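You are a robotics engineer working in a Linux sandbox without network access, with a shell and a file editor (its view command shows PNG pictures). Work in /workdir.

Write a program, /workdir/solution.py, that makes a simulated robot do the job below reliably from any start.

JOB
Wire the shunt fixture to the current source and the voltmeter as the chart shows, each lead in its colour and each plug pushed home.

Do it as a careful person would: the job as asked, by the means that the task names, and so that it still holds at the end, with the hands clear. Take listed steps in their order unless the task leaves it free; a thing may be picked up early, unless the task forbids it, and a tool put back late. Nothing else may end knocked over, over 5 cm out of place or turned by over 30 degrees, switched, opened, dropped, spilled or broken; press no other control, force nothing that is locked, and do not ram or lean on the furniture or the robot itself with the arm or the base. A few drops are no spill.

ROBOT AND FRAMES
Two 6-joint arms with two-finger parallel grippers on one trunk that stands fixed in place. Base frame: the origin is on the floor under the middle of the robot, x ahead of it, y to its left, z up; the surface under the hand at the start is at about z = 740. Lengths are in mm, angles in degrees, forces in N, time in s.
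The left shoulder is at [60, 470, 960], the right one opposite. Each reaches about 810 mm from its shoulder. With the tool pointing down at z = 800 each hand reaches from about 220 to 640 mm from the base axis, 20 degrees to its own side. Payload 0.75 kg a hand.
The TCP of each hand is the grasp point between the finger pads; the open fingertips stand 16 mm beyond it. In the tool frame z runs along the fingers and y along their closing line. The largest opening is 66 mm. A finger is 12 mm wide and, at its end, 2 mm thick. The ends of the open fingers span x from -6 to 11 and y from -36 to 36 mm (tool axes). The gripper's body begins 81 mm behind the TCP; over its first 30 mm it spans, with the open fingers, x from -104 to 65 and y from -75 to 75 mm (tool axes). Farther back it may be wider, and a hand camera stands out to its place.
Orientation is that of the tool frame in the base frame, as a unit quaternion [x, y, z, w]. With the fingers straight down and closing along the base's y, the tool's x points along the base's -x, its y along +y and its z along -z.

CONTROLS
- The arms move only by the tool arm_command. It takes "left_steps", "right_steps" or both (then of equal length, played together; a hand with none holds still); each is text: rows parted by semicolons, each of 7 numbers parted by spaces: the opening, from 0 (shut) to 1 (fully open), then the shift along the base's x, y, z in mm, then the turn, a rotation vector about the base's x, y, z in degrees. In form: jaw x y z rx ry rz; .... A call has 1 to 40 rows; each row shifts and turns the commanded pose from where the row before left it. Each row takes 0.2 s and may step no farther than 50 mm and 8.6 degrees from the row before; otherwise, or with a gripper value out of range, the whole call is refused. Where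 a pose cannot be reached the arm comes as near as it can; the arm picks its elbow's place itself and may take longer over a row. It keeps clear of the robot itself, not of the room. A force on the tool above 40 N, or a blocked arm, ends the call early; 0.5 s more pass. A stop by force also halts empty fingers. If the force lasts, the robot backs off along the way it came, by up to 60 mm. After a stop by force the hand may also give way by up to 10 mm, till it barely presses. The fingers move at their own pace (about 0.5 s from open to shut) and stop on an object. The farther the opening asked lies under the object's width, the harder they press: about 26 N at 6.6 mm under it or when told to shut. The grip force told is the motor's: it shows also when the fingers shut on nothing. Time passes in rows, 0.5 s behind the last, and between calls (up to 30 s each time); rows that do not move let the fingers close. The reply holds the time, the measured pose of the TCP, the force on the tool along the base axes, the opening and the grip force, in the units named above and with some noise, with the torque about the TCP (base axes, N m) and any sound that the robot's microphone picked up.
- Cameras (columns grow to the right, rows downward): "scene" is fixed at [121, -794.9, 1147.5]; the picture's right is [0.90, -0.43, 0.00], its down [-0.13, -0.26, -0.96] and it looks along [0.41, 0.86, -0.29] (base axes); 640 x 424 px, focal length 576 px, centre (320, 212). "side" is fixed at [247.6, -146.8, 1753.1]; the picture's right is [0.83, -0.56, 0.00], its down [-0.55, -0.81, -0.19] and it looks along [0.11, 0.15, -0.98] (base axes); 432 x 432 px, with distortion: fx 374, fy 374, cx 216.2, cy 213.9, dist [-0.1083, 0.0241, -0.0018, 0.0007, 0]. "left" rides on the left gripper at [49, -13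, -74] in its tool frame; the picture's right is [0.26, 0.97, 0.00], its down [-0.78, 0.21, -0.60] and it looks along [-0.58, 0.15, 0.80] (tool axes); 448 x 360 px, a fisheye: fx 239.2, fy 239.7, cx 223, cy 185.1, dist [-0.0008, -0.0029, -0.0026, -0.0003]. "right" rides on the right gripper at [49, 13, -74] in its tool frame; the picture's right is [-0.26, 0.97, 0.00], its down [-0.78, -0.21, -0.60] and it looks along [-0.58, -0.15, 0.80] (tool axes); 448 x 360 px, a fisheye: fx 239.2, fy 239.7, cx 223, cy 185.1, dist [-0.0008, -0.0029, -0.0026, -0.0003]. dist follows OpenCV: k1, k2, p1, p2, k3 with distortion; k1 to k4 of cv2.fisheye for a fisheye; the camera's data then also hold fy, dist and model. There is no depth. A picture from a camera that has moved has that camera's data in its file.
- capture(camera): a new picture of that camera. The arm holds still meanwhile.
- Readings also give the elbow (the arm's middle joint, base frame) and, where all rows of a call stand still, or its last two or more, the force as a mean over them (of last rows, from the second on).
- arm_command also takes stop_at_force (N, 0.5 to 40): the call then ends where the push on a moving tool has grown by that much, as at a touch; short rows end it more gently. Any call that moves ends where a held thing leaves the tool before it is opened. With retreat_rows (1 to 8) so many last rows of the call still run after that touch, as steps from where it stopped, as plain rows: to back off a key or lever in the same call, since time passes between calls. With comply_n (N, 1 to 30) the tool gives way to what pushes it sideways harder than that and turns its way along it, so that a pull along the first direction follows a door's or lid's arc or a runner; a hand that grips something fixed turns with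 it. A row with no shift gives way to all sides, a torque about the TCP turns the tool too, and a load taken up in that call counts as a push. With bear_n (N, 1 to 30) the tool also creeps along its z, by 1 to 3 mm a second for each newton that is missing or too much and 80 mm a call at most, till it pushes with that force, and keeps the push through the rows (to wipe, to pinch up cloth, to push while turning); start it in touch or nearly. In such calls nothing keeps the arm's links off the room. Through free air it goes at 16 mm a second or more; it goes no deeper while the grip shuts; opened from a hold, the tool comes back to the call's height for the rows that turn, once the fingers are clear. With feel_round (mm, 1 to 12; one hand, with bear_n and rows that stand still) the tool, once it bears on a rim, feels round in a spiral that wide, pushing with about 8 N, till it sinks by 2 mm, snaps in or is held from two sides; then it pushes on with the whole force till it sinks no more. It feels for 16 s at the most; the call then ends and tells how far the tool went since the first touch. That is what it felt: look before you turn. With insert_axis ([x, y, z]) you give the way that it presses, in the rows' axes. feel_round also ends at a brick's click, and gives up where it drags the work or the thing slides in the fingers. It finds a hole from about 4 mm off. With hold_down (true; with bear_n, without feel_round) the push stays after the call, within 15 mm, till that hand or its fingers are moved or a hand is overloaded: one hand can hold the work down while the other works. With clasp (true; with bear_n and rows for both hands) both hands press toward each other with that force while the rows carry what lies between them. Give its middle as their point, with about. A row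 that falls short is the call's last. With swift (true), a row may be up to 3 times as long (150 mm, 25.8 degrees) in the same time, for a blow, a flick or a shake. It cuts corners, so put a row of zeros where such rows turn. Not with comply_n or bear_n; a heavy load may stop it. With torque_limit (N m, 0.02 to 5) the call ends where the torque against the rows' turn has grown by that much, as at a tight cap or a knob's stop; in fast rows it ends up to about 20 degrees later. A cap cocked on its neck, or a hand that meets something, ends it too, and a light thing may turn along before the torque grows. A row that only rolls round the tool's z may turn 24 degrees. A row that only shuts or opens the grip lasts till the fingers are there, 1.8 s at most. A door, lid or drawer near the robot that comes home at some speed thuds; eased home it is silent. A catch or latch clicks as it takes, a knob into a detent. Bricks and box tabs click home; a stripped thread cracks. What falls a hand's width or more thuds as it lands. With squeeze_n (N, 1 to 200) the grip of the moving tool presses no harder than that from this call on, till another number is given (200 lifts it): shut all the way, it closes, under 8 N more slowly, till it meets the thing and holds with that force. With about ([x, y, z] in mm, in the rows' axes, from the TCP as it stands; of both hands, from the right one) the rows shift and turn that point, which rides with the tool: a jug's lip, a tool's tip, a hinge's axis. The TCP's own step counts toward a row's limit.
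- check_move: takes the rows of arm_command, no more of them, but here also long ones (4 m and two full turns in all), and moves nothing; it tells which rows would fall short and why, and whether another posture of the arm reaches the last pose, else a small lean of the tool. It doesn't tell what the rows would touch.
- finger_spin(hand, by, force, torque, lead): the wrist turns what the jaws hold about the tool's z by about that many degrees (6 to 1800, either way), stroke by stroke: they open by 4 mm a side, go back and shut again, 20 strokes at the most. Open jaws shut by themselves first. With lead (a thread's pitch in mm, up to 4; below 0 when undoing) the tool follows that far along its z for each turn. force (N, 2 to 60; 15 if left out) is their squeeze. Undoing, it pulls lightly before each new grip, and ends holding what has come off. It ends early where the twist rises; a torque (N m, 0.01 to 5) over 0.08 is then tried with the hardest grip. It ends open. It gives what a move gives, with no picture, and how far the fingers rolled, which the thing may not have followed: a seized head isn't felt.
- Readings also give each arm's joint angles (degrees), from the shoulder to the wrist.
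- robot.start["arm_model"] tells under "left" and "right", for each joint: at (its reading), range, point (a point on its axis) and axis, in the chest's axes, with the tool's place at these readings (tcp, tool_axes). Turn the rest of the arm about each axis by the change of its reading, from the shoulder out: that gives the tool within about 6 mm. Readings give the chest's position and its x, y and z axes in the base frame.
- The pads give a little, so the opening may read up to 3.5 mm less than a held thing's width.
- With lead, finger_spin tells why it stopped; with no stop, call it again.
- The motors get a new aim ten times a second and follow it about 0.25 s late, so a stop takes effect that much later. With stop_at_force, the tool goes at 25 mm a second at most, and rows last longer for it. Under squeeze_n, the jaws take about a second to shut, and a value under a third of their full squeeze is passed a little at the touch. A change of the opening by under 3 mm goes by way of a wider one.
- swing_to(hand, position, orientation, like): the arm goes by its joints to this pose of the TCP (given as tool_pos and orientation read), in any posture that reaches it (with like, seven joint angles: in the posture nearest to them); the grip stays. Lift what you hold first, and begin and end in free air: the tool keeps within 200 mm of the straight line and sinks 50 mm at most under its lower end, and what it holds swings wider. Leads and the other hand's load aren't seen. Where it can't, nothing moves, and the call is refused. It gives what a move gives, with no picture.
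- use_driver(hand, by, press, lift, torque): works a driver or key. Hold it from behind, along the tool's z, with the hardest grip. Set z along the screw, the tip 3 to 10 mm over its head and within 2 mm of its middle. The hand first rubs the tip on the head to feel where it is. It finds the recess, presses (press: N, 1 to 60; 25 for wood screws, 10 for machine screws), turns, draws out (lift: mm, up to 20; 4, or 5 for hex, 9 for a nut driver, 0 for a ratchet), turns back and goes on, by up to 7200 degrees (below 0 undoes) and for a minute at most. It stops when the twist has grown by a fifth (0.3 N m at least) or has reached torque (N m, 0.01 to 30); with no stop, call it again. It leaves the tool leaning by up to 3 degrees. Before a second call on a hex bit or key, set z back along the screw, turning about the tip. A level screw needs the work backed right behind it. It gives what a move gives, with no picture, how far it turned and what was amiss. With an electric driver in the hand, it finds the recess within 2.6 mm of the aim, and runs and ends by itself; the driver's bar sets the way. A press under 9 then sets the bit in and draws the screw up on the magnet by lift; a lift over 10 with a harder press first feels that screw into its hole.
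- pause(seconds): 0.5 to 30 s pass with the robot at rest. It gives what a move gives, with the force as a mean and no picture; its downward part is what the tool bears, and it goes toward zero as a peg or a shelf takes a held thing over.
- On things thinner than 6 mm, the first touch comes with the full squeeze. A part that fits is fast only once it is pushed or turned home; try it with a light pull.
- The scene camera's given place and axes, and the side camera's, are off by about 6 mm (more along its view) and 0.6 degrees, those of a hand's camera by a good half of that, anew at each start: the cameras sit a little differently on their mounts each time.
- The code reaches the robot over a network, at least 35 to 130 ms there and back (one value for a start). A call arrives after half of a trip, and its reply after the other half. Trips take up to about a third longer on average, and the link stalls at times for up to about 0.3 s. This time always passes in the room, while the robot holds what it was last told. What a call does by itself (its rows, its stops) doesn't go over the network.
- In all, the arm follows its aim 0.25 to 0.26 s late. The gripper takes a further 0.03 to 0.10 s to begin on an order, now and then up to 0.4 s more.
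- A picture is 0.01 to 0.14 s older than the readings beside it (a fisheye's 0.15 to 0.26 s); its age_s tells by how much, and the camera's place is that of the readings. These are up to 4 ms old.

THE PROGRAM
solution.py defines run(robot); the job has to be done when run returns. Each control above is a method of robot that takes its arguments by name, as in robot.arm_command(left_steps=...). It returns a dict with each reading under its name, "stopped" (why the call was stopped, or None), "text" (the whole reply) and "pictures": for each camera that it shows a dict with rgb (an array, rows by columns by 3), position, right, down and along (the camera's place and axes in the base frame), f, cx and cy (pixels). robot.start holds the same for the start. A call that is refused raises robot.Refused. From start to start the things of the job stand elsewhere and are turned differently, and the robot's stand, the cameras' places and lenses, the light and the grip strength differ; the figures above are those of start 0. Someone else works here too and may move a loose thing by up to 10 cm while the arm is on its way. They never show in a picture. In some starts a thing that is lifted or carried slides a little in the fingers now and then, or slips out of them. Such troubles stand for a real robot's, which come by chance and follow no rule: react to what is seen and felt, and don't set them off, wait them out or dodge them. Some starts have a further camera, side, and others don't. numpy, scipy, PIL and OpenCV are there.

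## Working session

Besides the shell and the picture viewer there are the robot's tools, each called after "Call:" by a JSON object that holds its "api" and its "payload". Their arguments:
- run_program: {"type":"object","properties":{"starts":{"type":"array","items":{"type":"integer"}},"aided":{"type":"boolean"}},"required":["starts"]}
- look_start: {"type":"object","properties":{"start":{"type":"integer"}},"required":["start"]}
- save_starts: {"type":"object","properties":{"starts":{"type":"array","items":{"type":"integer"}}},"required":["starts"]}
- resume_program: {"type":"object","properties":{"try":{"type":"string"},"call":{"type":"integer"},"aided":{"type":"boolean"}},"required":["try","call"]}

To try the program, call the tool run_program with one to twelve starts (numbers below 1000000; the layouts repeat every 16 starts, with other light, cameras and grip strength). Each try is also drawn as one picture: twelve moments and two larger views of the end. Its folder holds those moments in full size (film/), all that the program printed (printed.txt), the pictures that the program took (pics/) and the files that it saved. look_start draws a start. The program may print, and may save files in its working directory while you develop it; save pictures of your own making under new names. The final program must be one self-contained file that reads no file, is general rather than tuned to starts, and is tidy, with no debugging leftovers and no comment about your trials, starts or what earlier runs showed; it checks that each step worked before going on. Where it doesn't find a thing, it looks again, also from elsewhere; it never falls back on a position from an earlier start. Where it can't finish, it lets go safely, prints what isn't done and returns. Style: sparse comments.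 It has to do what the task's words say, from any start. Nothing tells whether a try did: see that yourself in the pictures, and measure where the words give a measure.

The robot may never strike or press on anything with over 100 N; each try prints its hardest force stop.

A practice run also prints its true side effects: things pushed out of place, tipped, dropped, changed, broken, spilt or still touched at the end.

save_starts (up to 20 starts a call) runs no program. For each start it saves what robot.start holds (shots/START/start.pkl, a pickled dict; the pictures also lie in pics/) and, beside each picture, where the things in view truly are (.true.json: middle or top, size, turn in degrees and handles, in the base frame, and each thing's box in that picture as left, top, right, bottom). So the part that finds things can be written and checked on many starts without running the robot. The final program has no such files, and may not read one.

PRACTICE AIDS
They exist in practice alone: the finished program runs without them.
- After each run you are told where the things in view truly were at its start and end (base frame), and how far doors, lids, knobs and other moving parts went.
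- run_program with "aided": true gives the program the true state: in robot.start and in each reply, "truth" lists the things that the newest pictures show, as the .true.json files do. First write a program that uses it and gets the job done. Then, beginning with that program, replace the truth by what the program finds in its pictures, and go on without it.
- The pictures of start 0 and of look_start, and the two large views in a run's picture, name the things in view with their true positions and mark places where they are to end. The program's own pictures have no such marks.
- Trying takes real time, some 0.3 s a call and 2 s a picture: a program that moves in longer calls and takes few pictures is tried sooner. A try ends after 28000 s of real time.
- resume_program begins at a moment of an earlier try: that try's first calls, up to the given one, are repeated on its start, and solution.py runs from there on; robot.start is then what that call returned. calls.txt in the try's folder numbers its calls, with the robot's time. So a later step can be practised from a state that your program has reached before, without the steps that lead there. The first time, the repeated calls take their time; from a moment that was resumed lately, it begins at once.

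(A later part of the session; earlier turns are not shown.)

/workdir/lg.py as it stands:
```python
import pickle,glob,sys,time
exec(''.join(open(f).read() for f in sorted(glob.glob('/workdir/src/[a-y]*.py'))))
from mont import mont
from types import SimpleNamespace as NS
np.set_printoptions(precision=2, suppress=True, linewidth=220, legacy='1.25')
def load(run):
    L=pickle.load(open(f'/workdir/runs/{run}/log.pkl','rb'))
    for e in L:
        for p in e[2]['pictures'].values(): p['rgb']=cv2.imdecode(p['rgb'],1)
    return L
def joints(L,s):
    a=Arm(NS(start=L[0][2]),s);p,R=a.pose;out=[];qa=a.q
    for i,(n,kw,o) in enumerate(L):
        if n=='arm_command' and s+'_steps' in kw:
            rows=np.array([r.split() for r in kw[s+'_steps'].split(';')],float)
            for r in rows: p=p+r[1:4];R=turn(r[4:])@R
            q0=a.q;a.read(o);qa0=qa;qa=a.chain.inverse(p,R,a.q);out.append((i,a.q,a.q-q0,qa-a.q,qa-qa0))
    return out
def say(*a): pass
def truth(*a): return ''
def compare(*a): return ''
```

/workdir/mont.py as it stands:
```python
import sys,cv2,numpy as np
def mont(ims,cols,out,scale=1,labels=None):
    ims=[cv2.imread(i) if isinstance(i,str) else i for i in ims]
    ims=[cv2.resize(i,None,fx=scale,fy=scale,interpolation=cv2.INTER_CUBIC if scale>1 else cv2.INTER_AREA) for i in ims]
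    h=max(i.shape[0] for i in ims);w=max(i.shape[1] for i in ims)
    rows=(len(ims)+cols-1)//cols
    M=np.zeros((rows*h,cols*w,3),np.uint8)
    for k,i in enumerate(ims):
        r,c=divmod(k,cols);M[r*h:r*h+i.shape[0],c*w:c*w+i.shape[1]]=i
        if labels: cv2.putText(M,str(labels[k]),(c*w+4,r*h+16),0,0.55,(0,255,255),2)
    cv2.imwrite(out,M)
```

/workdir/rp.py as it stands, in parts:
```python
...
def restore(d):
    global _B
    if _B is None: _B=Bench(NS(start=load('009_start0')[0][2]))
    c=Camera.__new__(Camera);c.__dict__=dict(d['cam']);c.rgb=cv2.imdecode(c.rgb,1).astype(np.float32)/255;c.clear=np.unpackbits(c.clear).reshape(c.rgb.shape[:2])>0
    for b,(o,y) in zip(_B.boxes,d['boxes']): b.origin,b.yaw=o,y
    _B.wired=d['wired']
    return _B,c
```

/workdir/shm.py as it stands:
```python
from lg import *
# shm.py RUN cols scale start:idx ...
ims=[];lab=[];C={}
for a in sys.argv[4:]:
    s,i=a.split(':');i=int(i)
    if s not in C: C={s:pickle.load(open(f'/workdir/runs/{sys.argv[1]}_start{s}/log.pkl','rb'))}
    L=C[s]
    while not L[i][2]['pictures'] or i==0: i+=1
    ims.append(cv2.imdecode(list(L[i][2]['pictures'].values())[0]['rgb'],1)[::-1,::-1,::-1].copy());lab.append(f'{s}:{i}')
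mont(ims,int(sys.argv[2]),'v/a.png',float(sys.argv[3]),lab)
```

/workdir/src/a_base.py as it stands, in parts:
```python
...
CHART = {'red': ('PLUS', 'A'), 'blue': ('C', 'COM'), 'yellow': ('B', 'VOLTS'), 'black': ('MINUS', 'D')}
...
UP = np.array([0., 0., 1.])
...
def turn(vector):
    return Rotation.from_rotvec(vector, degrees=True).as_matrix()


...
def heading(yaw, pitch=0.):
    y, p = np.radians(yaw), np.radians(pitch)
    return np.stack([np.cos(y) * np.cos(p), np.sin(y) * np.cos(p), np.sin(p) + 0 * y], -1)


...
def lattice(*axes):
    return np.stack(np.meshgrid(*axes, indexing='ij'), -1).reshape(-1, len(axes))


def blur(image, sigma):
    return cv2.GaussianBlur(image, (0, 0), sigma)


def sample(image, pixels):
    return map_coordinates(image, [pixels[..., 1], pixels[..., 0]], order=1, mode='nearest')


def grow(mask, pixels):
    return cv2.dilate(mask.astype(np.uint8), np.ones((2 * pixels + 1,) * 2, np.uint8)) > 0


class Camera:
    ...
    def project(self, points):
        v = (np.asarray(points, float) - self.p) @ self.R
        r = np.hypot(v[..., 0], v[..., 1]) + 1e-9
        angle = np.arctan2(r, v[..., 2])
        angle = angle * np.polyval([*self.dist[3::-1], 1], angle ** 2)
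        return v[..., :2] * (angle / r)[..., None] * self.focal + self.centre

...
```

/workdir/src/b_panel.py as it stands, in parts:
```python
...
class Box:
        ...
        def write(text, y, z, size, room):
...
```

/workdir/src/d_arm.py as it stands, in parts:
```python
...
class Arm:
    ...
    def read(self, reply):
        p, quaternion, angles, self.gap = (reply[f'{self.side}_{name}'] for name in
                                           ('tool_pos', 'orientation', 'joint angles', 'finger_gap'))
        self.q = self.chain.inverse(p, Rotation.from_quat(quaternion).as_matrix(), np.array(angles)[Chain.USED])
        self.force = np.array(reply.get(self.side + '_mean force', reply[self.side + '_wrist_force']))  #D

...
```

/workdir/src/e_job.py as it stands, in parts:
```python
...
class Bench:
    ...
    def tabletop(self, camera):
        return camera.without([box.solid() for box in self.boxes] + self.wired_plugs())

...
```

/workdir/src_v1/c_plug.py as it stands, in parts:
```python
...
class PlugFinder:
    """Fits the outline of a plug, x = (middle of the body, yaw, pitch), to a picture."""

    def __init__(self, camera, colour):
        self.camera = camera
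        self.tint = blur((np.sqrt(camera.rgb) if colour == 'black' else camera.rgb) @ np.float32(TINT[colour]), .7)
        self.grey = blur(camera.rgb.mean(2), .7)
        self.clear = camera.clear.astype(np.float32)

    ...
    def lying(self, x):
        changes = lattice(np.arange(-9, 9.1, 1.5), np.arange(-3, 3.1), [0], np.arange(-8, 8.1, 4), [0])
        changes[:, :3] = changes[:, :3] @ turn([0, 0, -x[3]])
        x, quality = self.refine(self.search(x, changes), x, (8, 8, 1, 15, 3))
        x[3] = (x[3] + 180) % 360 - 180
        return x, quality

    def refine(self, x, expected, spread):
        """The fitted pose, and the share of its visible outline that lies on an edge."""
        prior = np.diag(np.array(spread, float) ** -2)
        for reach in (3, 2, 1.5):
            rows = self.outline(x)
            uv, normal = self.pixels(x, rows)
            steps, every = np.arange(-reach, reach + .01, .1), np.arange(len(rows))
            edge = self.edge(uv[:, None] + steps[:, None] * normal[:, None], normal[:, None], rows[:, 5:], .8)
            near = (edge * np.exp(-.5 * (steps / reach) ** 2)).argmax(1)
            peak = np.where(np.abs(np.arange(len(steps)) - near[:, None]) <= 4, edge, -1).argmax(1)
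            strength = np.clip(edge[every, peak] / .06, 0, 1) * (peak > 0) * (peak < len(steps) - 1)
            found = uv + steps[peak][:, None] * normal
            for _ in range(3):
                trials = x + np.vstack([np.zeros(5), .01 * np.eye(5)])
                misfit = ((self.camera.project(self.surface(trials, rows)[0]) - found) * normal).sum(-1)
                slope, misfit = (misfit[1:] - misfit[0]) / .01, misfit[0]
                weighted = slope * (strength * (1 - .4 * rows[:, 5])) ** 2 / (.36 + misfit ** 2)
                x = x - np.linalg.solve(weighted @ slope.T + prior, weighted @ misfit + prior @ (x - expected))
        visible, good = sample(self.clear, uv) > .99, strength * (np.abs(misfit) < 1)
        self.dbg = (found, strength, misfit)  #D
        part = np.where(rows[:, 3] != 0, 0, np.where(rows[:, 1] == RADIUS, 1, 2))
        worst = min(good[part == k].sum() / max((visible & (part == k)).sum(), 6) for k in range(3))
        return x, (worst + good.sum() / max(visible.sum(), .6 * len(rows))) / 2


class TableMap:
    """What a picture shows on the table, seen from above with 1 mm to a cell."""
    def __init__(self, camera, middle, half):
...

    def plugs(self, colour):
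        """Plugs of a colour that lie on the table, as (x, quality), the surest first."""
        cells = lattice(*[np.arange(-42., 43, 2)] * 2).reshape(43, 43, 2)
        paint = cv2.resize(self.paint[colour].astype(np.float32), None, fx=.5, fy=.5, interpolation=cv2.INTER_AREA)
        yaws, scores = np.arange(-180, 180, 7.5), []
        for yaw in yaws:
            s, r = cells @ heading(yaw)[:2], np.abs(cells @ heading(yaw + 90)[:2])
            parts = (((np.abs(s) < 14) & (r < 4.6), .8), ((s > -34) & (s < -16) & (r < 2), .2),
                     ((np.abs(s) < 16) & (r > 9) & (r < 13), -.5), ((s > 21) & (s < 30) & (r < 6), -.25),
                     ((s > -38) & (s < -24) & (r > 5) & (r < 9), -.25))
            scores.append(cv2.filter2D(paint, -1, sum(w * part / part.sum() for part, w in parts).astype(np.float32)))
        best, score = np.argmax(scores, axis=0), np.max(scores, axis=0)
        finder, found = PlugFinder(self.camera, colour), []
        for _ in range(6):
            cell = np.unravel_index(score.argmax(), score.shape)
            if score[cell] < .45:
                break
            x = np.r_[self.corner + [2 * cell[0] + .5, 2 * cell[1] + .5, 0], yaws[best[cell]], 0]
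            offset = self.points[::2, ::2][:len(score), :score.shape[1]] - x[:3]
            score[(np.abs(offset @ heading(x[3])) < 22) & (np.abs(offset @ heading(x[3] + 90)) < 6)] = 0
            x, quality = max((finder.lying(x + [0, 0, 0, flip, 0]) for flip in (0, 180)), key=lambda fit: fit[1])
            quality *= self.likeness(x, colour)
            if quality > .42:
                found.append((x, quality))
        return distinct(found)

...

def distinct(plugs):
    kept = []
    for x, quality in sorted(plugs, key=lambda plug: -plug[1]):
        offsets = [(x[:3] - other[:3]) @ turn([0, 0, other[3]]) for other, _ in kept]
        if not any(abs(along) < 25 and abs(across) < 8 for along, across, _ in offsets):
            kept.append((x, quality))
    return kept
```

```bash
cd /workdir && cat > t34.py <<'E'
from rp import *
from multiprocessing import Pool
cv2.setNumThreads(1)
DS=[d for f in sys.argv[1:] for d in pickle.load(open(f,'rb')) if not d['kind'].startswith('check') and len(d['wired'])<8]
seen=set();D2=[]
for d in DS:   # drop repeats of the same state
    key=(d['run'],d['kind'],tuple(np.round(d['cam']['p']/25)),tuple(sorted((t['name'],*np.round(np.array(t['centre'])/6)) for t in d['T'])))
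    if key not in seen and (d['kind']=='hover' or len(d['wired'])>=2): seen.add(key);D2.append(d)
def one(d):
    B,c=restore(d);out=[]
    tm=TableMap(B.tabletop(c),*((d['plug'][:2].round(),(90,90)) if d['kind']=='hover' else ((380,0),(160,350))))
    for col in CHART:
        if all(n in d['wired'] for n in CHART[col]): continue
        T=[t for t in d['T'] if t['name'].startswith(col) and t['centre'][2]<768]
        for x,q in tm.plugs(col):
            m=[t for t in T if np.linalg.norm(t['centre'][:2]-x[:2])<15 and abs((t['yaw']-x[3])%180-90)<25]
            if m: T.remove(m[0])
            out.append(('TP' if m else 'FP',d['kind'],col,q,d['run'],d['i'],x[[0,1,3]].round()))
        for t in T:
            cell=(np.array(t['centre'][:2])-tm.corner[:2]).astype(int)
            if np.all(cell>20) and np.all(cell<np.array(tm.seen.shape)-20) and tm.seen[cell[0]-15:cell[0]+15,cell[1]-15:cell[1]+15].mean()>.9:
                out.append(('MISS',d['kind'],col,0,d['run'],d['i'],np.r_[t['centre'],t['yaw']]))
    return out
t0=time.time();R=sum(Pool(2).map(one,D2,4),[]);print(len(D2),time.time()-t0)
for kind in('survey','hover'):
    for k in('TP','FP','MISS'):
        q=np.array([r[3] for r in R if r[:2]==(k,kind)]);print(kind,k,len(q),np.histogram(q,[0,.3,.4,.5,.6,.7,1.01])[0])
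print([(r[4][9:],r[5],r[2][:3],round(r[3],2),r[6].tolist()) for r in sorted(R,key=lambda r:-r[3]) if r[0]=='FP'][:14])
print([(r[1][0],r[4][9:],r[5],r[2][:3],r[6].tolist()) for r in R if r[0]=='MISS'][:30])
E
python3 t34.py ds10.pkl
```

```text
290 298.7649440765381
survey TP 498 [  0   0  22  30  50 396]
survey FP 75 [ 0  0 44 23  7  1]
survey MISS 26 [26  0  0  0  0  0]
hover TP 181 [  0   0   1  10  13 157]
hover FP 4 [0 0 3 1 0 0]
hover MISS 6 [6 0 0 0 0 0]
[('4', 133, 'yel', 0.85, [421.0, -330.0, -76.0]), ('7', 332, 'bla', 0.69, [343.0, -314.0, 168.0]), ('7', 254, 'bla', 0.64, [343.0, -315.0, 170.0]), ('0', 265, 'blu', 0.63, [463.0, 25.0, 136.0]), ('7', 294, 'bla', 0.63, [343.0, -315.0, 169.0]), ('5', 267, 'bla', 0.62, [343.0, -314.0, 169.0]), ('0', 154, 'bla', 0.6, [340.0, -313.0, 172.0]), ('3', 388, 'blu', 0.6, [450.0, -28.0, 152.0]), ('6', 151, 'bla', 0.57, [336.0, -314.0, 171.0]), ('0', 193, 'bla', 0.56, [341.0, -313.0, 172.0]), ('5', 150, 'bla', 0.55, [342.0, -312.0, 175.0]), ('4', 139, 'red', 0.54, [309.0, 319.0, 170.0]), ('4', 336, 'blu', 0.54, [410.0, 347.0, 172.0]), ('4', 254, 'blu', 0.54, [412.0, 347.0, 170.0])]
[('s', '1', 182, 'blu', [398.0, 57.0, 746.0, -69.0]), ('s', '1', 222, 'blu', [395.0, 40.0, 746.0, -57.0]), ('s', '2', 190, 'red', [401.0, -102.0, 746.0, -146.0]), ('s', '2', 228, 'red', [401.0, -102.0, 746.0, -146.0]), ('s', '4', 133, 'yel', [411.0, -328.0, 747.0, 47.0]), ('s', '5', 223, 'red', [376.0, -30.0, 746.0, -72.0]), ('s', '5', 227, 'red', [376.0, -30.0, 746.0, -72.0]), ('s', '5', 267, 'red', [375.0, -29.0, 746.0, -72.0]), ('s', '5', 303, 'red', [375.0, -29.0, 746.0, -72.0]), ('s', '5', 309, 'red', [375.0, -29.0, 746.0, -72.0]), ('h', '5', 313, 'red', [375.0, -29.0, 746.0, -72.0]), ('h', '5', 324, 'red', [375.0, -29.0, 746.0, -72.0]), ('s',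 '6', 145, 'red', [377.0, -59.0, 746.0, -87.0]), ('s', '6', 147, 'red', [377.0, -59.0, 746.0, -87.0]), ('s', '6', 181, 'red', [377.0, -59.0, 746.0, -87.0]), ('s', '6', 181, 'bla', [341.0, 146.0, 746.0, -93.0]), ('s', '6', 185, 'red', [377.0, -59.0, 746.0, -87.0]), ('s', '6', 220, 'red', [377.0, -59.0, 746.0, -87.0]), ('s', '6', 226, 'red', [377.0, -59.0, 746.0, -87.0]), ('s', '6', 256, 'red', [377.0, -59.0, 746.0, -87.0]), ('s', '6', 258, 'red', [377.0, -59.0, 746.0, -87.0]), ('s', '6', 262, 'red', [377.0, -59.0, 746.0, -87.0]), ('h', '6', 274, 'red', [377.0, -59.0, 746.0, -87.0]), ('s', '6', 320, 'red', [377.0, -59.0, 746.0, -87.0]), ('s', '6', 323, 'red', [377.0, -59.0, 746.0, -87.0]), ('s', '6', 327, 'red', [375.0, -6.0, 746.0, -86.0]), ('h', '6', 329, 'red', [375.0, -6.0, 746.0, -86.0]), ('h', '6', 329, 'red', [377.0, -59.0, 746.0, -87.0]), ('s', '6', 333, 'red', [377.0, -59.0, 746.0, -87.0]), ('h', '6', 339, 'red', [377.0, -59.0, 746.0, -87.0])]
```

```bash
cd /workdir && cat > t35.py <<'E'
from lg import *
L=pickle.load(open('runs/010_start7/log.pkl','rb'))
last=None
for i in range(205,300):
    n,kw,o=L[i];T=[(t['centre']) for t in o.get('truth') or [] if t['name']=='yellow banana plug' and t['centre'][1]>-100]
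    if T and T!=last: print(i,n,T,o.get('heard'),o.get('right_tool_pos'),o.get('right_wrist_force'));last=T
E
python3 t35.py; awk '$1>=222 && $1<=300' runs/010_start7/out.txt | grep -E "=====|hover|grip|slide|approach 85|check" | cut -c1-140;  python3 shm.py 010 3 1 7:235 7:241 7:250 7:262 7:275 7:281
```

```text
205 arm_command [[479.0, 9.0, 777.0]] None [477.4, 6.3, 787.7] [-14.9, -9.2, 3.7]
206 arm_command [[482.0, 9.0, 777.0]] None [479.9, 6.4, 787.4] [-16.6, -7.9, 1.9]
207 arm_command [[483.0, 9.0, 777.0]] snap [481.5, 6.4, 787.5] [-20.5, -12.1, 0.2]
209 arm_command [[483.0, 9.0, 776.0]] None [481.5, 5.6, 786.0] [6.3, 9.2, -0.9]
265 arm_command [[483.0, 9.0, 775.0]] None [404.2, -17.6, 761.4] [-0.3, -1.0, 4.2]
267 arm_command [[483.0, 8.0, 774.0]] None [404.8, -17.4, 760.8] [0.7, -3.2, 7.9]
272 arm_command [[432.0, 50.0, 750.0]] pop [326.7, 9.5, 791.9] [5.1, 9.4, -5.0]
273 arm_command [[458.0, 63.0, 750.0]] None [369.0, -8.2, 808.7] [-0.2, 1.3, -5.9]
274 arm_command [[441.0, 33.0, 748.0]] None [409.2, -174.1, 812.5] [4.9, 6.4, -5.1]
276 arm_command [[441.0, 34.0, 748.0]] None [467.2, -171.3, 783.6] [-6.8, -4.8, 1.7]
280 arm_command [[441.0, 33.0, 748.0]] None [493.8, -172.0, 787.6] [-7.8, -5.9, 1.6]
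222 ===== VOLTS [ 453.79 -182.57  745.62  -38.79   -3.14] right right
225 hover [ 453.79 -182.57  745.62  -38.79   -3.14] 0.0 [[453.16, -181.64, 746.35, -38.79, -1.12, 0.97]]
232 grip [ 0.86 -0.23  1.24] 11.2
235 approach 85 roll 2.0 match 0.95 miss [-87.47  -2.68  17.61] mouth [0.93 0.19 0.25] T [-115.4   -1.    17.9] yaw -2 tilt 89 box [585.0, -
251 check VOLTS [ 0.47  0.12  0.09 -0.26  0.36] 0.87 T [-13.3   0.2  -0.1] yaw 0 tilt 91 box [585.0, -170.0]
260 ===== COM [402.25 -16.53 745.52 -15.39  -2.92] right right
263 hover [402.25 -16.53 745.52 -15.39  -2.92] 0.0 [[417.01, 32.21, 746.81, -17.8, -0.15, 0.91], [402.44, -15.89, 746.48, -17.63, -0.0, 0.53
267 grip [4.59 0.37 3.53] 11.4
267 slide out
275 approach 85 roll 0.0 match 0.94 miss [-87.71  -0.92  24.99] mouth [0.65 0.53 0.44] T [-117.     0.    24.9] yaw -1 tilt 90 box [585.0, -
291 check COM [ 0.63  0.06  0.12 -0.51 -1.43] 0.87 T [-14.    0.2  -0.1] yaw 0 tilt 90 box [585.0, -170.0]
300 ===== C [407.7   58.61 745.77  34.44  -3.2 ] right right
```

View /workdir/v/a.png

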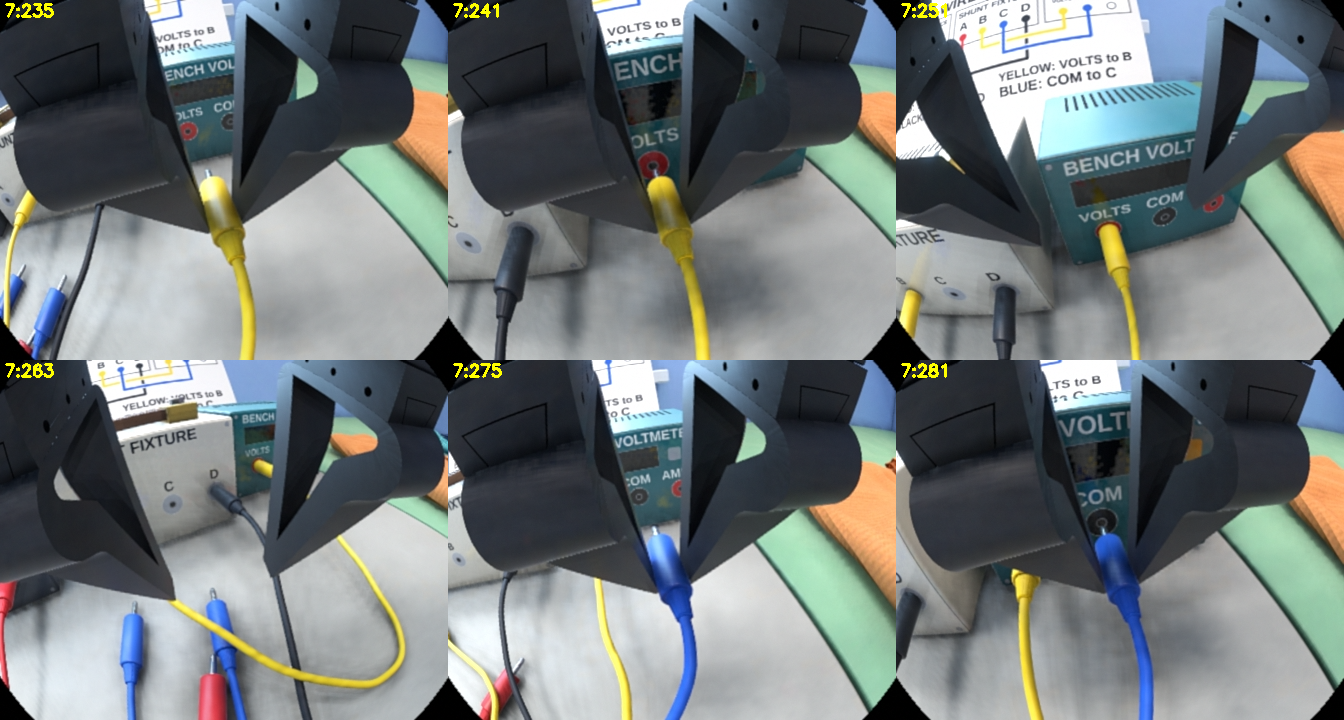

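```bash
cd /workdir && cp -r src src_v2 && cat > ed.py <<'E'
def sub(f,a,b):
    f='/workdir/src/'+f;s=open(f).read(); assert s.count(a)==1,(f,s.count(a),a); open(f,'w').write(s.replace(a,b))
def between(f,a,b,new):
    f='/workdir/src/'+f;s=open(f).read(); assert s.count(a)==1,(f,s.count(a),a); i=s.index(a); j=s.index(b,i+len(a)) if b else len(s); open(f,'w').write(s[:i]+new+s[j:])
E
python3 - <<'E'
from ed import *
C='c_plug.py'
sub(C,"        self.dbg = (found, strength, misfit)  #D\n","")
between(C,'    def plugs(self, colour):','def distinct','''    def covering(self, colour):
        """The cells that show a lead of another colour."""
        return np.max([paint for other, paint in self.paint.items() if other != colour], axis=0) - self.paint[colour] > .6

    def plugs(self, colour, hints=()):
        """Plugs of a colour that lie on the table, as (x, quality), the surest first."""
        covering, cells = self.covering(colour), lattice(*[np.arange(-42., 43, 2)] * 2).reshape(43, 43, 2)
        paint, maybe = (cv2.resize(image.astype(np.float32), None, fx=.5, fy=.5, interpolation=cv2.INTER_AREA)
                        for image in (self.paint[colour], covering))
        maybe = np.maximum(paint, np.minimum(.6 * maybe, 3 * blur(paint, 2)))
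        yaws, scores = np.arange(-180, 180, 7.5), []
        for yaw in yaws:
            s, r = cells @ heading(yaw)[:2], np.abs(cells @ heading(yaw + 90)[:2])
            inside = ((np.abs(s) < 14) & (r < 4.6), .8), ((s > -34) & (s < -16) & (r < 2), .2)
            outside = (((np.abs(s) < 16) & (r > 9) & (r < 13), -.5), ((s > 21) & (s < 30) & (r < 6), -.25),
                       ((s > -38) & (s < -24) & (r > 5) & (r < 9), -.25))
            scores.append(sum(cv2.filter2D(image, -1, sum(w * part / part.sum() for part, w in parts).astype(np.float32))
                              for image, parts in ((maybe, inside), (paint, outside))))
        best, score, guesses = np.argmax(scores, axis=0), np.max(scores, axis=0), list(hints)
        while score.max() > .45 and len(guesses) < 7:
            cell = np.unravel_index(score.argmax(), score.shape)
            guesses.append(np.r_[self.corner + [2 * cell[0] + .5, 2 * cell[1] + .5, 0], yaws[best[cell]], 0])
            s, r = self.around(guesses[-1])[:, :2 * len(score):2, :2 * score.shape[1]:2]
            score[(np.abs(s) < 22) & (np.abs(r) < 6)] = 0
        hidden, (u, v) = np.zeros_like(self.camera.clear), self.camera.project(self.points[covering]).round().astype(int).T
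        hidden[v, u] = True
        finder, found = PlugFinder(self.camera, colour, grow(hidden, 1)), []
        for x in guesses:
            fits = [finder.lying(x + [0, 0, 0, flip, 0]) for flip in (0, 180)]
            x, quality = max(((x, quality * self.likeness(x, colour, covering)) for x, quality in fits), key=lambda fit: fit[1])
            if quality > .35:
                found.append((x, quality))
        return distinct(found)

    def around(self, x):
        """Each cell's place along and across a plug."""
        return ((self.points - x[:3]) @ turn(UP * x[3])).transpose(2, 0, 1)[:2]

    def likeness(self, x, colour, covering):
        s, r = self.around(x)
        body, ahead = (np.abs(s) < 14) & (np.abs(r) < 5), (s > 21) & (s < 34) & (np.abs(r) < 6)
        if not body.any() or not ahead.any():
            return 0.
        paint = self.paint[colour]
        return (paint[body].sum() / (1 - .7 * covering[body]).sum()
                * (1 - .6 * np.where(self.seen, paint, .4)[ahead].mean()))

    def trace(self, x, colour):
        """Poses along a plug's neck and cable, 5 mm apart, each heading toward the plug."""
        paint = blur(np.maximum(self.paint[colour], .4 * (self.covering(colour) | ~self.seen)).astype(np.float32), 1)
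        paths = np.array([[np.r_[x[:3] - 21 * heading(x[3]) + aside * heading(x[3] + 90), x[3] + bend, 0]]
                          for aside, bend in lattice(np.arange(-3, 3.1), [-8, 0, 8])])
        score, bends = sample(paint, (paths[:, 0, :3] - self.corner)[:, 1::-1]), np.arange(-12, 13, 4.)
        for _ in range(20):
            paths, bend = np.repeat(paths, len(bends), 0), np.tile(bends, len(paths))
            step = paths[:, -1] + np.outer(bend, [0, 0, 0, 1, 0])
            step[:, :3] -= 5 * heading(step[:, 3])
            score = np.repeat(score, len(bends)) + sample(paint, (step[:, :3] - self.corner)[:, 1::-1]) - (bend / 25) ** 2
            keep = np.argsort(-score)[:500]
            paths, score = np.concatenate([paths, step[:, None]], 1)[keep], score[keep]
        return paths[0]

    def crossed(self, x, colour, radius, start, end):
        """How much of another cable runs across this stretch of a plug or cable: about 1 for each."""
        s, r = self.around(x)
        band = (s > start) & (s < end)
        beside = min(self.taken[band & (np.abs(side * r - radius - 4) < 2)].sum() for side in (1, -1)) / 20
        return max(beside, self.covering(colour)[band & (np.abs(r) < radius + 1)].sum() / (10 * radius + 10))

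    def clearance(self, x, colour, radius):
        """How crowded a grasp is, and how far to the left and right the fingertips come down most freely."""
        s, r = self.around(x)
        cost, sides = self.crossed(x, colour, radius, -7, 9), []
        for side in (1, -1):
            band = (np.abs(s - 1) < 8) & (side * r > radius + 1.5)
            crowd, room = min((self.taken[band & (side * r < room + 4.5)].sum() / 150 + .025 * (radius + 5.5 - room), room)
                              for room in radius + np.array([1.5, 2.8, 4.2, 5.5]))
            cost += crowd
            sides.append(room)
        return cost, *sides


''')
sub(C,"def __init__(self, camera, colour):","def __init__(self, camera, colour, hidden=False):")
sub(C,"self.clear = camera.clear.astype(np.float32)","self.clear = np.where(hidden, 0, camera.clear).astype(np.float32)")
E
python3 t34.py ds10.pkl
```

```text
290 462.5126669406891
survey TP 505 [  0   2  13  25  31 305]
survey FP 194 [ 0 62 87 28 16  0]
survey MISS 12 [12  0  0  0  0  0]
hover TP 198 [  0   1  10   5   9 106]
hover FP 30 [ 0  7 12  9  2  0]
hover MISS 0 [0 0 0 0 0 0]
[('4', 133, 'yel', 1.14, [422.0, -330.0, -74.0]), ('7', 294, 'bla', 0.68, [343.0, -315.0, 169.0]), ('5', 267, 'bla', 0.68, [343.0, -313.0, 166.0]), ('2', 172, 'bla', 0.67, [369.0, 168.0, 85.0]), ('0', 267, 'blu', 0.66, [462.0, 24.0, 147.0]), ('0', 304, 'blu', 0.65, [461.0, 23.0, 146.0]), ('3', 164, 'bla', 0.64, [345.0, -313.0, 171.0]), ('3', 388, 'blu', 0.64, [452.0, -29.0, 153.0]), ('7', 147, 'bla', 0.62, [401.0, 30.0, -30.0]), ('5', 273, 'bla', 0.62, [382.0, -65.0, -172.0]), ('7', 47, 'bla', 0.62, [401.0, -17.0, -18.0]), ('5', 267, 'bla', 0.62, [440.0, -323.0, -6.0]), ('0', 265, 'blu', 0.61, [461.0, 23.0, 149.0]), ('0', 154, 'blu', 0.61, [460.0, 31.0, 139.0])]
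[('s', '1', 222, 'blu', [395.0, 40.0, 746.0, -57.0]), ('s', '4', 133, 'yel', [411.0, -328.0, 747.0, 47.0]), ('s', '5', 223, 'red', [376.0, -30.0, 746.0, -72.0]), ('s', '6', 145, 'red', [377.0, -59.0, 746.0, -87.0]), ('s', '6', 181, 'bla', [341.0, 146.0, 746.0, -93.0]), ('s', '6', 185, 'red', [377.0, -59.0, 746.0, -87.0]), ('s', '6', 226, 'red', [377.0, -59.0, 746.0, -87.0]), ('s', '6', 262, 'red', [377.0, -59.0, 746.0, -87.0]), ('s', '6', 320, 'red', [377.0, -59.0, 746.0, -87.0]), ('s', '6', 390, 'red', [382.0, -48.0, 746.0, -130.0]), ('s', '6', 400, 'red', [417.0, 76.0, 746.0, -91.0]), ('s', '7', 377, 'red', [367.0, -71.0, 747.0, -162.0])]
```

```bash
cd /workdir && ls && wc -l src/*.py && cat build.py ed.py && cat src/a_base.py
```

```text
__pycache__
base.py
build.py
cal.pkl
ctl.py
ds10.pkl
e1.py
e2.py
e3.py
e4.py
e5.py
e6.py
e7.py
ed.py
fing.py
fing2.py
fit1.py
g.pkl
geo.py
jan.py
kid.py
kin.py
lg.py
mk_ds.py
mont.py
ob3.pkl
obs.pkl
obs2.pkl
off.py
out.txt
pics
plot.py
plugfit.py
rp.py
runs
sheet.py
shm.py
shots
shw.py
sil.pkl
solution.py
src
src_v1
src_v2
st.py
start0
t1.py
t10.py
t11.py
t12.py
t12.txt
t13.py
t14.py
t15.py
t16.py
t17.py
t18.py
t18.txt
t19.py
t2.py
t20.py
t20.txt
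t21.py
t22.py
t23.py
t24.py
t25.py
t26.py
t27.py
t28.py
t29.py
t3.py
t30.py
t31.py
t32.py
t33.py
t34.py
t35.py
t4.py
t5.py
t6.py
t7.py
t8.py
t9.py
tmpl.py
v
vis0.py
vs.pkl
vs2.pkl
vs3.pkl
vs4.pkl
  158 src/a_base.py
  167 src/b_panel.py
  224 src/c_plug.py
  150 src/d_arm.py
  505 src/e_job.py
   78 src/z_dev.py
 1282 total
import sys,glob,re
final='final' in sys.argv
s=''.join(open(f).read() for f in sorted(glob.glob('/workdir/src/*.py')) if not(final and 'z_dev' in f))
if final: s=''.join(l for l in s.splitlines(True) if not l.rstrip().endswith('#D'))
open('/workdir/solution.py','w').write(s);compile(s,'solution.py','exec');print(len(s.splitlines()),'lines')
def sub(f,a,b):
    f='/workdir/src/'+f;s=open(f).read(); assert s.count(a)==1,(f,s.count(a),a); open(f,'w').write(s.replace(a,b))
def between(f,a,b,new):
    f='/workdir/src/'+f;s=open(f).read(); assert s.count(a)==1,(f,s.count(a),a); i=s.index(a); j=s.index(b,i+len(a)) if b else len(s); open(f,'w').write(s[:i]+new+s[j:])
"""Wire the shunt fixture to the current source and the voltmeter.

Units are mm, degrees and N. All seeing is done with the two hand cameras.
"""
import copy
import itertools

import cv2
import numpy as np
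from scipy.ndimage import map_coordinates
from scipy.optimize import least_squares
from scipy.spatial.transform import Rotation

CHART = {'red': ('PLUS', 'A'), 'blue': ('C', 'COM'), 'yellow': ('B', 'VOLTS'), 'black': ('MINUS', 'D')}
TABLE, OPEN = 740., 66.
UP = np.array([0., 0., 1.])

# A plug along its axis, from the middle of its body: half length, radius, neck, pin and cable.
BODY, RADIUS = 15.3, 5.93
NECK, NECK_RADII = 25.5, (4.35, 2.85)
TIP, PIN_RADIUS, CABLE_RADIUS = 30.2, 1.9, 1.9
SEATED = 16.3


def unit(v):
    return v / np.linalg.norm(v, axis=-1, keepdims=True)


def turn(vector):
    return Rotation.from_rotvec(vector, degrees=True).as_matrix()


def turn_of(matrix):
    return Rotation.from_matrix(matrix).as_rotvec(degrees=True)


def heading(yaw, pitch=0.):
    y, p = np.radians(yaw), np.radians(pitch)
    return np.stack([np.cos(y) * np.cos(p), np.sin(y) * np.cos(p), np.sin(p) + 0 * y], -1)


def tool_axes(pitch=0., yaw=0., roll=0.):
    """Fingers down, leaning forward by pitch and to the left by roll."""
    return Rotation.from_euler('ZXY', [yaw, roll, -pitch], degrees=True).as_matrix() @ np.diag([-1., 1., -1.])


def lattice(*axes):
    return np.stack(np.meshgrid(*axes, indexing='ij'), -1).reshape(-1, len(axes))


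def blur(image, sigma):
    return cv2.GaussianBlur(image, (0, 0), sigma)


def sample(image, pixels):
    return map_coordinates(image, [pixels[..., 1], pixels[..., 0]], order=1, mode='nearest')


def grow(mask, pixels):
    return cv2.dilate(mask.astype(np.uint8), np.ones((2 * pixels + 1,) * 2, np.uint8)) > 0


class Camera:
    """A fisheye picture and the pose (p, R) it was taken from; clear marks the pixels of use."""

    def __init__(self, picture):
        self.rgb = np.asarray(picture['rgb'], np.float32) / 255
        self.p = np.array(picture['position'], float)
        self.R = Rotation.from_matrix(np.array([picture[k] for k in ('right', 'down', 'along')]).T).as_matrix()
        self.focal = np.array([picture['f'], picture['fy']])
        self.centre = np.array([picture['cx'], picture['cy']])
        self.dist = picture['dist']
        v, u = np.indices(self.rgb.shape[:2])
        self.clear = np.hypot(u - picture['cx'], v - picture['cy']) < 1.015 * picture['f']

    def at(self, p, R):
        other = copy.copy(self)
        other.p, other.R = p, R
        return other

    def nudged(self, x):
        return self.at(self.p + x[:3], turn(x[3:]) @ self.R)

    def project(self, points):
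        v = (np.asarray(points, float) - self.p) @ self.R
        r = np.hypot(v[..., 0], v[..., 1]) + 1e-9
        angle = np.arctan2(r, v[..., 2])
        angle = angle * np.polyval([*self.dist[3::-1], 1], angle ** 2)
        return v[..., :2] * (angle / r)[..., None] * self.focal + self.centre

    def unwarp(self, points):
        """The colours at a grid of points in space, and where they are to be seen."""
        uv = self.project(points).astype(np.float32)
        seen = cv2.remap(self.clear.astype(np.float32), uv, None, cv2.INTER_LINEAR) > .99
        return cv2.remap(self.rgb, uv, None, cv2.INTER_LINEAR), seen

    def silhouette(self, solids):
        """Mask of convex solids, each given by points."""
        mask = np.zeros(self.clear.shape, np.uint8)
        for points in solids:
            uv = np.clip(self.project(points).reshape(-1, 2), -2000, 2000)
            cv2.fillConvexPoly(mask, cv2.convexHull(uv.round().astype(np.int32)), 1)
        return mask > 0

    def without(self, solids, margin=2):
        other = copy.copy(self)
        other.clear = self.clear & ~grow(self.silhouette(solids), margin)
        return other


# Sections of a finger: distance from its end, front x, back x, and y beyond half the gap
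# (inner front, inner back, outer).
FINGER = np.array([[0, -1.2, 8.4, 0, 0, 2.4], [25, -10.3, 13.5, 2.5, 2.5, 12.9], [44, -17, 17.3, 4.4, 5.9, 21],
                   [50.5, -18.7, 16.5, 4.8, 7.3, 30], [58, -21, 24, 5.4, 6.1, 31], [69, -23.7, 26, 6.3, 11, 29],
                   [76, -22.3, 18, 6, 12, 30], [110, -47, 18, -27, 6, 33]])
FINGER_END = 16.


def finger_solids(gap, side):
    corners = np.stack([np.c_[FINGER[:, i], side * (gap / 2 + FINGER[:, j]), FINGER_END - FINGER[:, 0]]
                        for i, j in ((1, 3), (2, 4), (2, 5), (1, 5))], 1)
    rings = np.concatenate([corners, (corners + np.roll(corners, 1, 1)) / 2], 1)
    return [np.vstack(pair) for pair in zip(rings, rings[1:])]


def fit_mount(camera, gap):
    """Correct a camera's pose in the tool frame by the outline of the open fingers; also tell the fit's quality."""
    points, normals = [], []
    for side in (-1, 1):
        front, back, end = np.linspace(3, 58, 14), np.linspace(3, 46, 14), np.linspace(.3, 6.9, 6)
        for edge, outward in (
                (np.c_[-1.2 - .364 * front, side * (gap / 2 + .1 * front), FINGER_END - front], [-1, 0, 0]),
                (np.c_[8.4 + .203 * back, side * (gap / 2 + 2.4 + .419 * back), FINGER_END - back], [1, side, 0]),
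                (np.c_[end, np.full(6, side * (gap / 2 + .1)), np.full(6, FINGER_END)], [0, 0, 1])):
            uv = camera.project(edge)
            normal = unit(np.gradient(uv, axis=0))[:, ::-1] * [1, -1]
            points.append(edge)
            normals.append(normal * np.sign(((camera.project(edge + np.multiply(outward, .3)) - uv) * normal).sum()))
    points, normals = np.vstack(points), np.vstack(normals)
    grey = camera.rgb.mean(2)
    shifts = lattice(*[np.arange(-10, 10.1, .7)] * 2, np.arange(-21, 21.1, 1.5)) @ camera.R.T
    uv, soft = camera.project(points - shifts[:, None]), blur(np.sqrt(grey), 1.5)
    contrast = np.clip(sample(soft, uv + 2 * normals) - sample(soft, uv - 2 * normals), -.1, .2)
    x, grey = np.r_[shifts[contrast.mean(1).argmax()], 0, 0, 0], blur(grey, .8)
    for reach in (5, 3, 2):
        steps = np.arange(-reach, reach + .01, .1)
        uv = camera.nudged(x).project(points)[:, None] + steps[:, None] * normals[:, None]
        slope = sample(grey, uv + .8 * normals[:, None]) - sample(grey, uv - .8 * normals[:, None])
        found, weight = uv[np.arange(len(uv)), slope.argmax(1)], np.clip(slope.max(1) / .08, 0, 1)

        def misfit(x):
            return ((camera.nudged(x).project(points) - found) * normals).sum(1)

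        x = least_squares(lambda x: np.r_[misfit(x) * weight, x * [.1, .1, .1, 1, 1, 1]], x,
                          loss='soft_l1', f_scale=.4).x
    return camera.nudged(x), np.mean(weight * (np.abs(misfit(x)) < .6))
```

```bash
cd /workdir && cat src/b_panel.py
```

```text
SOCKET_HEIGHT, BOX_HEIGHT, BOX_DEPTH = 36.1, 95., 110.
LETTER_WIDTH = {'I': .278, ' ': .278, 'M': .833, 'O': .778, **dict.fromkeys('FLT', .611),
                **dict.fromkeys('EPSVX', .667)}
SIDE_BEARING = {'I': (.06, .06), **dict.fromkeys('HMNU', (.06, .06)), **dict.fromkeys('COS', (.03, .03)),
                **dict.fromkeys('ATVX', (.01, .01))}


def local_contrast(rgb, mask, fine, coarse):
    weight = mask.astype(np.float32)[..., None]
    fine, coarse = (blur(rgb * weight, s) / (blur(weight, s)[..., None] + 1e-4) for s in (fine, coarse))
    return (fine - coarse) / (coarse + .04) * weight


class Box:
    """An instrument: the design of its front and where it stands.

    The box's own frame lies on the table under the middle of the front, x into the box and y to the left.
    """

    def __init__(self, title, width, paint, ink, rings, meter):
        self.title, self.width, self.meter = title, width, meter
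        self.sockets = {name: 38. * ((len(rings) - 1) / 2 - i) for i, name in enumerate(rings)}
        self.top = BOX_HEIGHT if meter else BOX_HEIGHT + 19
        self.origin, self.yaw = None, 0.
        self.design = self.draw(paint, ink, rings)

    def draw(self, paint, ink, rings):
        image = np.full((int(BOX_HEIGHT * 10), int(self.width * 10), 3), paint, np.float32)

        def pixel(y, z):
            return int(round((self.width / 2 - y) * 10)), int(round((BOX_HEIGHT - z) * 10))

        def write(text, y, z, size, room):
            advance = np.array([LETTER_WIDTH.get(letter, .722) - .074 * text.startswith('LT', i)
                                for i, letter in enumerate(text)])
            size = min(size, room / advance.sum())
            for letter, left in zip(text, y + size * (advance.sum() / 2 - np.cumsum(advance) + advance)):
                if letter == ' ':
                    continue
                glyph = np.zeros((300, 300), np.uint8)
                u, v, w, h = cv2.boundingRect(cv2.putText(glyph, letter, (30, 240), cv2.FONT_HERSHEY_SIMPLEX, 8, 1, 42))
                before, after = SIDE_BEARING.get(letter, (.06, .04))
                u0, v0 = pixel(left - before * size, z + .367 * size)
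                u1, v1 = pixel(left - (LETTER_WIDTH.get(letter, .722) - after) * size, z - .367 * size)
                image[v0:v1, u0:u1][cv2.resize(glyph[v:v + h, u:u + w], (u1 - u0, v1 - v0)) > 0] = ink

        write(self.title, 0, 86.4, 11.4, 110.4)
        for y, z in itertools.product((5.75 - self.width / 2, self.width / 2 - 5.75), (8.9, 89.2)):
            cv2.circle(image, pixel(y, z), 20, (135, 142, 158), -1)
        for name, y in self.sockets.items():
            write(name, y + .15, 51.45, 10.77, 31.3)
            rim = ink if self.meter else rings[name]
            for radius, colour in ((87, rim), (82, rings[name]), (32, (115, 118, 128)), (21, (30, 30, 32))):
                cv2.circle(image, pixel(y, SOCKET_HEIGHT), radius, colour, -1)
        if self.meter:
            for left, right, bottom, top, colour in ((53.9, -21.7, 60, 78.5, (105, 115, 125)),
                                                     (53.3, -21.1, 60.6, 77.9, (30, 32, 36)),
                                                     (-29.8, -40.7, 63.7, 74.6, (115, 128, 150)),
                                                     (-44.6, -55.5, 63.7, 74.6, (160, 112, 48))):
                cv2.rectangle(image, pixel(left, top), pixel(right, bottom), colour, -1)
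        return image / 255

    @property
    def axes(self):
        return turn([0, 0, self.yaw])

    def socket(self, name):
        return self.origin + self.axes @ [0, self.sockets[name], SOCKET_HEIGHT]

    def solid(self):
        corners = lattice([0, BOX_DEPTH], np.linspace(-.5, .5, 7) * self.width, [0, BOX_HEIGHT])
        return self.origin + corners @ self.axes.T

    def front(self, step, side=0, over=0):
        """A grid of points over the front, wider by side and taller by over, in the box's frame."""
        y = self.width / 2 + side - step * (np.arange(round((self.width + 2 * side) / step)) + .5)
        z = BOX_HEIGHT + over - step * (np.arange(round((BOX_HEIGHT + 2 * over) / step)) + .5)
        return np.stack(np.broadcast_arrays(0., y, z[:, None]), -1)

    def template(self, step):
        points = self.front(step)
        y, z = points[..., 1], points[..., 2]
        matt = (np.abs(y) < self.width / 2 - 2.8) & (z > 6) & (z < BOX_HEIGHT - 2.8)
        if self.meter:
            matt &= ~((np.abs(y - 16) < 35) & (np.abs(z - 69.2) < 6.3))
        return points, cv2.resize(self.design, y.shape[::-1], interpolation=cv2.INTER_AREA), matt

    def relative(self, camera):
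        return camera.at(self.axes.T @ (camera.p - self.origin), self.axes.T @ camera.R)

    def place(self, camera, relative):
        """Stand the box where a camera that has this pose in the box's frame sees it."""
        self.yaw = turn_of(camera.R @ relative.R.T)[2]
        middle = camera.p + camera.R @ relative.R.T @ (UP * SOCKET_HEIGHT - relative.p)
        self.origin = np.r_[middle[:2], TABLE]

    def search(self, camera, yaws, rolls):
        """Look for the front anywhere ahead; give the camera's pose in the box's frame and the match."""
        step, side, over = 2., 120, 36
        _, design, matt = self.template(step)
        design = local_contrast(design, matt, .8, 3.5).mean(2)
        points, matt = self.front(step, side, over), matt.astype(np.float32)
        best, found = 0, None

        def correlate(image, kernel):
            return cv2.matchTemplate(image, kernel, cv2.TM_CCORR)

        for distance, yaw, roll in itertools.product(np.geomspace(80, 340, 31), yaws, rolls):
            trial = camera.at(np.array([-distance, 0, camera.p[2] - TABLE]), turn([0, 0, -yaw]) @ turn([roll, 0, 0]) @ camera.R)
            rgb, seen = trial.unwarp(points)
            image = local_contrast(rgb, seen, .6, 3.5).mean(2)
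            covered = np.maximum(correlate(seen.astype(np.float32), design ** 2), 0) / (design ** 2).sum()
            energy = np.maximum(correlate(image ** 2, matt), 0) + .1
            score = correlate(image, design) / np.sqrt(energy * (covered + .2)) * (covered > .45)
            if score.max() > best:
                row, column = np.unravel_index(score.argmax(), score.shape)
                best, found = score.max(), trial.nudged(np.array([0, column * step - side, row * step - over, 0, 0, 0]))
        return self.align(found, 15, 6) if found else (camera, 0.)

    def align(self, camera, shift, tilt, slide=0., blurs=(2.5, 1.4, .7)):
        """Refine a camera's pose in the box's frame and tell the match.

        The camera's own pose is known to about shift and tilt; the box may have slid on the table by about slide.
        """
        slides = slide * np.vstack([np.eye(6)[:2], np.r_[np.radians(np.cross(UP, camera.p)), UP] / 2])
        prior = np.linalg.inv(np.diag(np.repeat([shift, tilt], 3) ** 2.) + slides.T @ slides)
        x, match = np.zeros(6), 0.
        for fine in blurs:
            step = max(fine * .6, .5)
            points, design, matt = self.template(step)
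            scales = fine / step, (2 + 2 * fine) / step
            design = blur(design, .0022 * np.linalg.norm(camera.p - UP * 50) / step)
            for _ in range(5):
                now = camera.nudged(x)
                rgb, seen = now.unwarp(points)
                seen &= matt
                inner = ~grow(~seen, 1)
                if inner.sum() * step ** 2 < 300:
                    return camera, 0.
                image, model = (local_contrast(a, seen, *scales) for a in (rgb, design))
                gain = (image * model)[inner].sum() / (model ** 2)[inner].sum()
                if gain < .1:
                    return camera, 0.
                down, across = (g[inner] for g in np.gradient((image / gain + model) / 2, step, axis=(0, 1)))
                ray = (points[inner] - now.p)[:, None]
                slope = np.stack([(across * ray[..., 1] + down * ray[..., 2]) / ray[..., 0], -across, -down], -1)
                jacobian = np.concatenate([slope, np.radians(np.cross(ray, slope))], -1).reshape(-1, 6)
                error = (image / gain - model)[inner]
                noise = .7 * model[inner].std()
                trust = 1 / (1 + blur(((image / gain - model) ** 2).mean(2), 1)[inner] / noise ** 2)
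                weighted = jacobian.T * np.repeat(trust, 3) * step ** 2 / (noise ** 2 * 12 * fine)
                change = np.linalg.solve(weighted @ jacobian + prior, weighted @ error.ravel() - prior @ x)
                x = np.r_[x[:3] + change[:3], turn_of(turn(change[3:]) @ turn(x[3:]))]
                a, b = (v[inner] * trust[:, None] ** .5 for v in (image, model))
                match = (a * b).sum() / np.sqrt((a * a).sum() * (b * b).sum())
                if np.abs(change).max() < .05 * fine:
                    break
        return camera.nudged(x), match


def instruments():
    red, black, light = (160, 55, 58), (54, 56, 58), (178, 190, 202)
    return [Box('CURRENT SOURCE', 135, (62, 70, 86), light, {'EARTH': (55, 130, 85), 'MINUS': black, 'PLUS': red}, True),
            Box('SHUNT FIXTURE', 155, (184, 191, 192), (35, 36, 40), dict.fromkeys('ABCD', (156, 168, 188)), False),
            Box('BENCH VOLTMETER', 135, (50, 95, 104), light, {'VOLTS': red, 'COM': black, 'AMPS': red}, True)]
```

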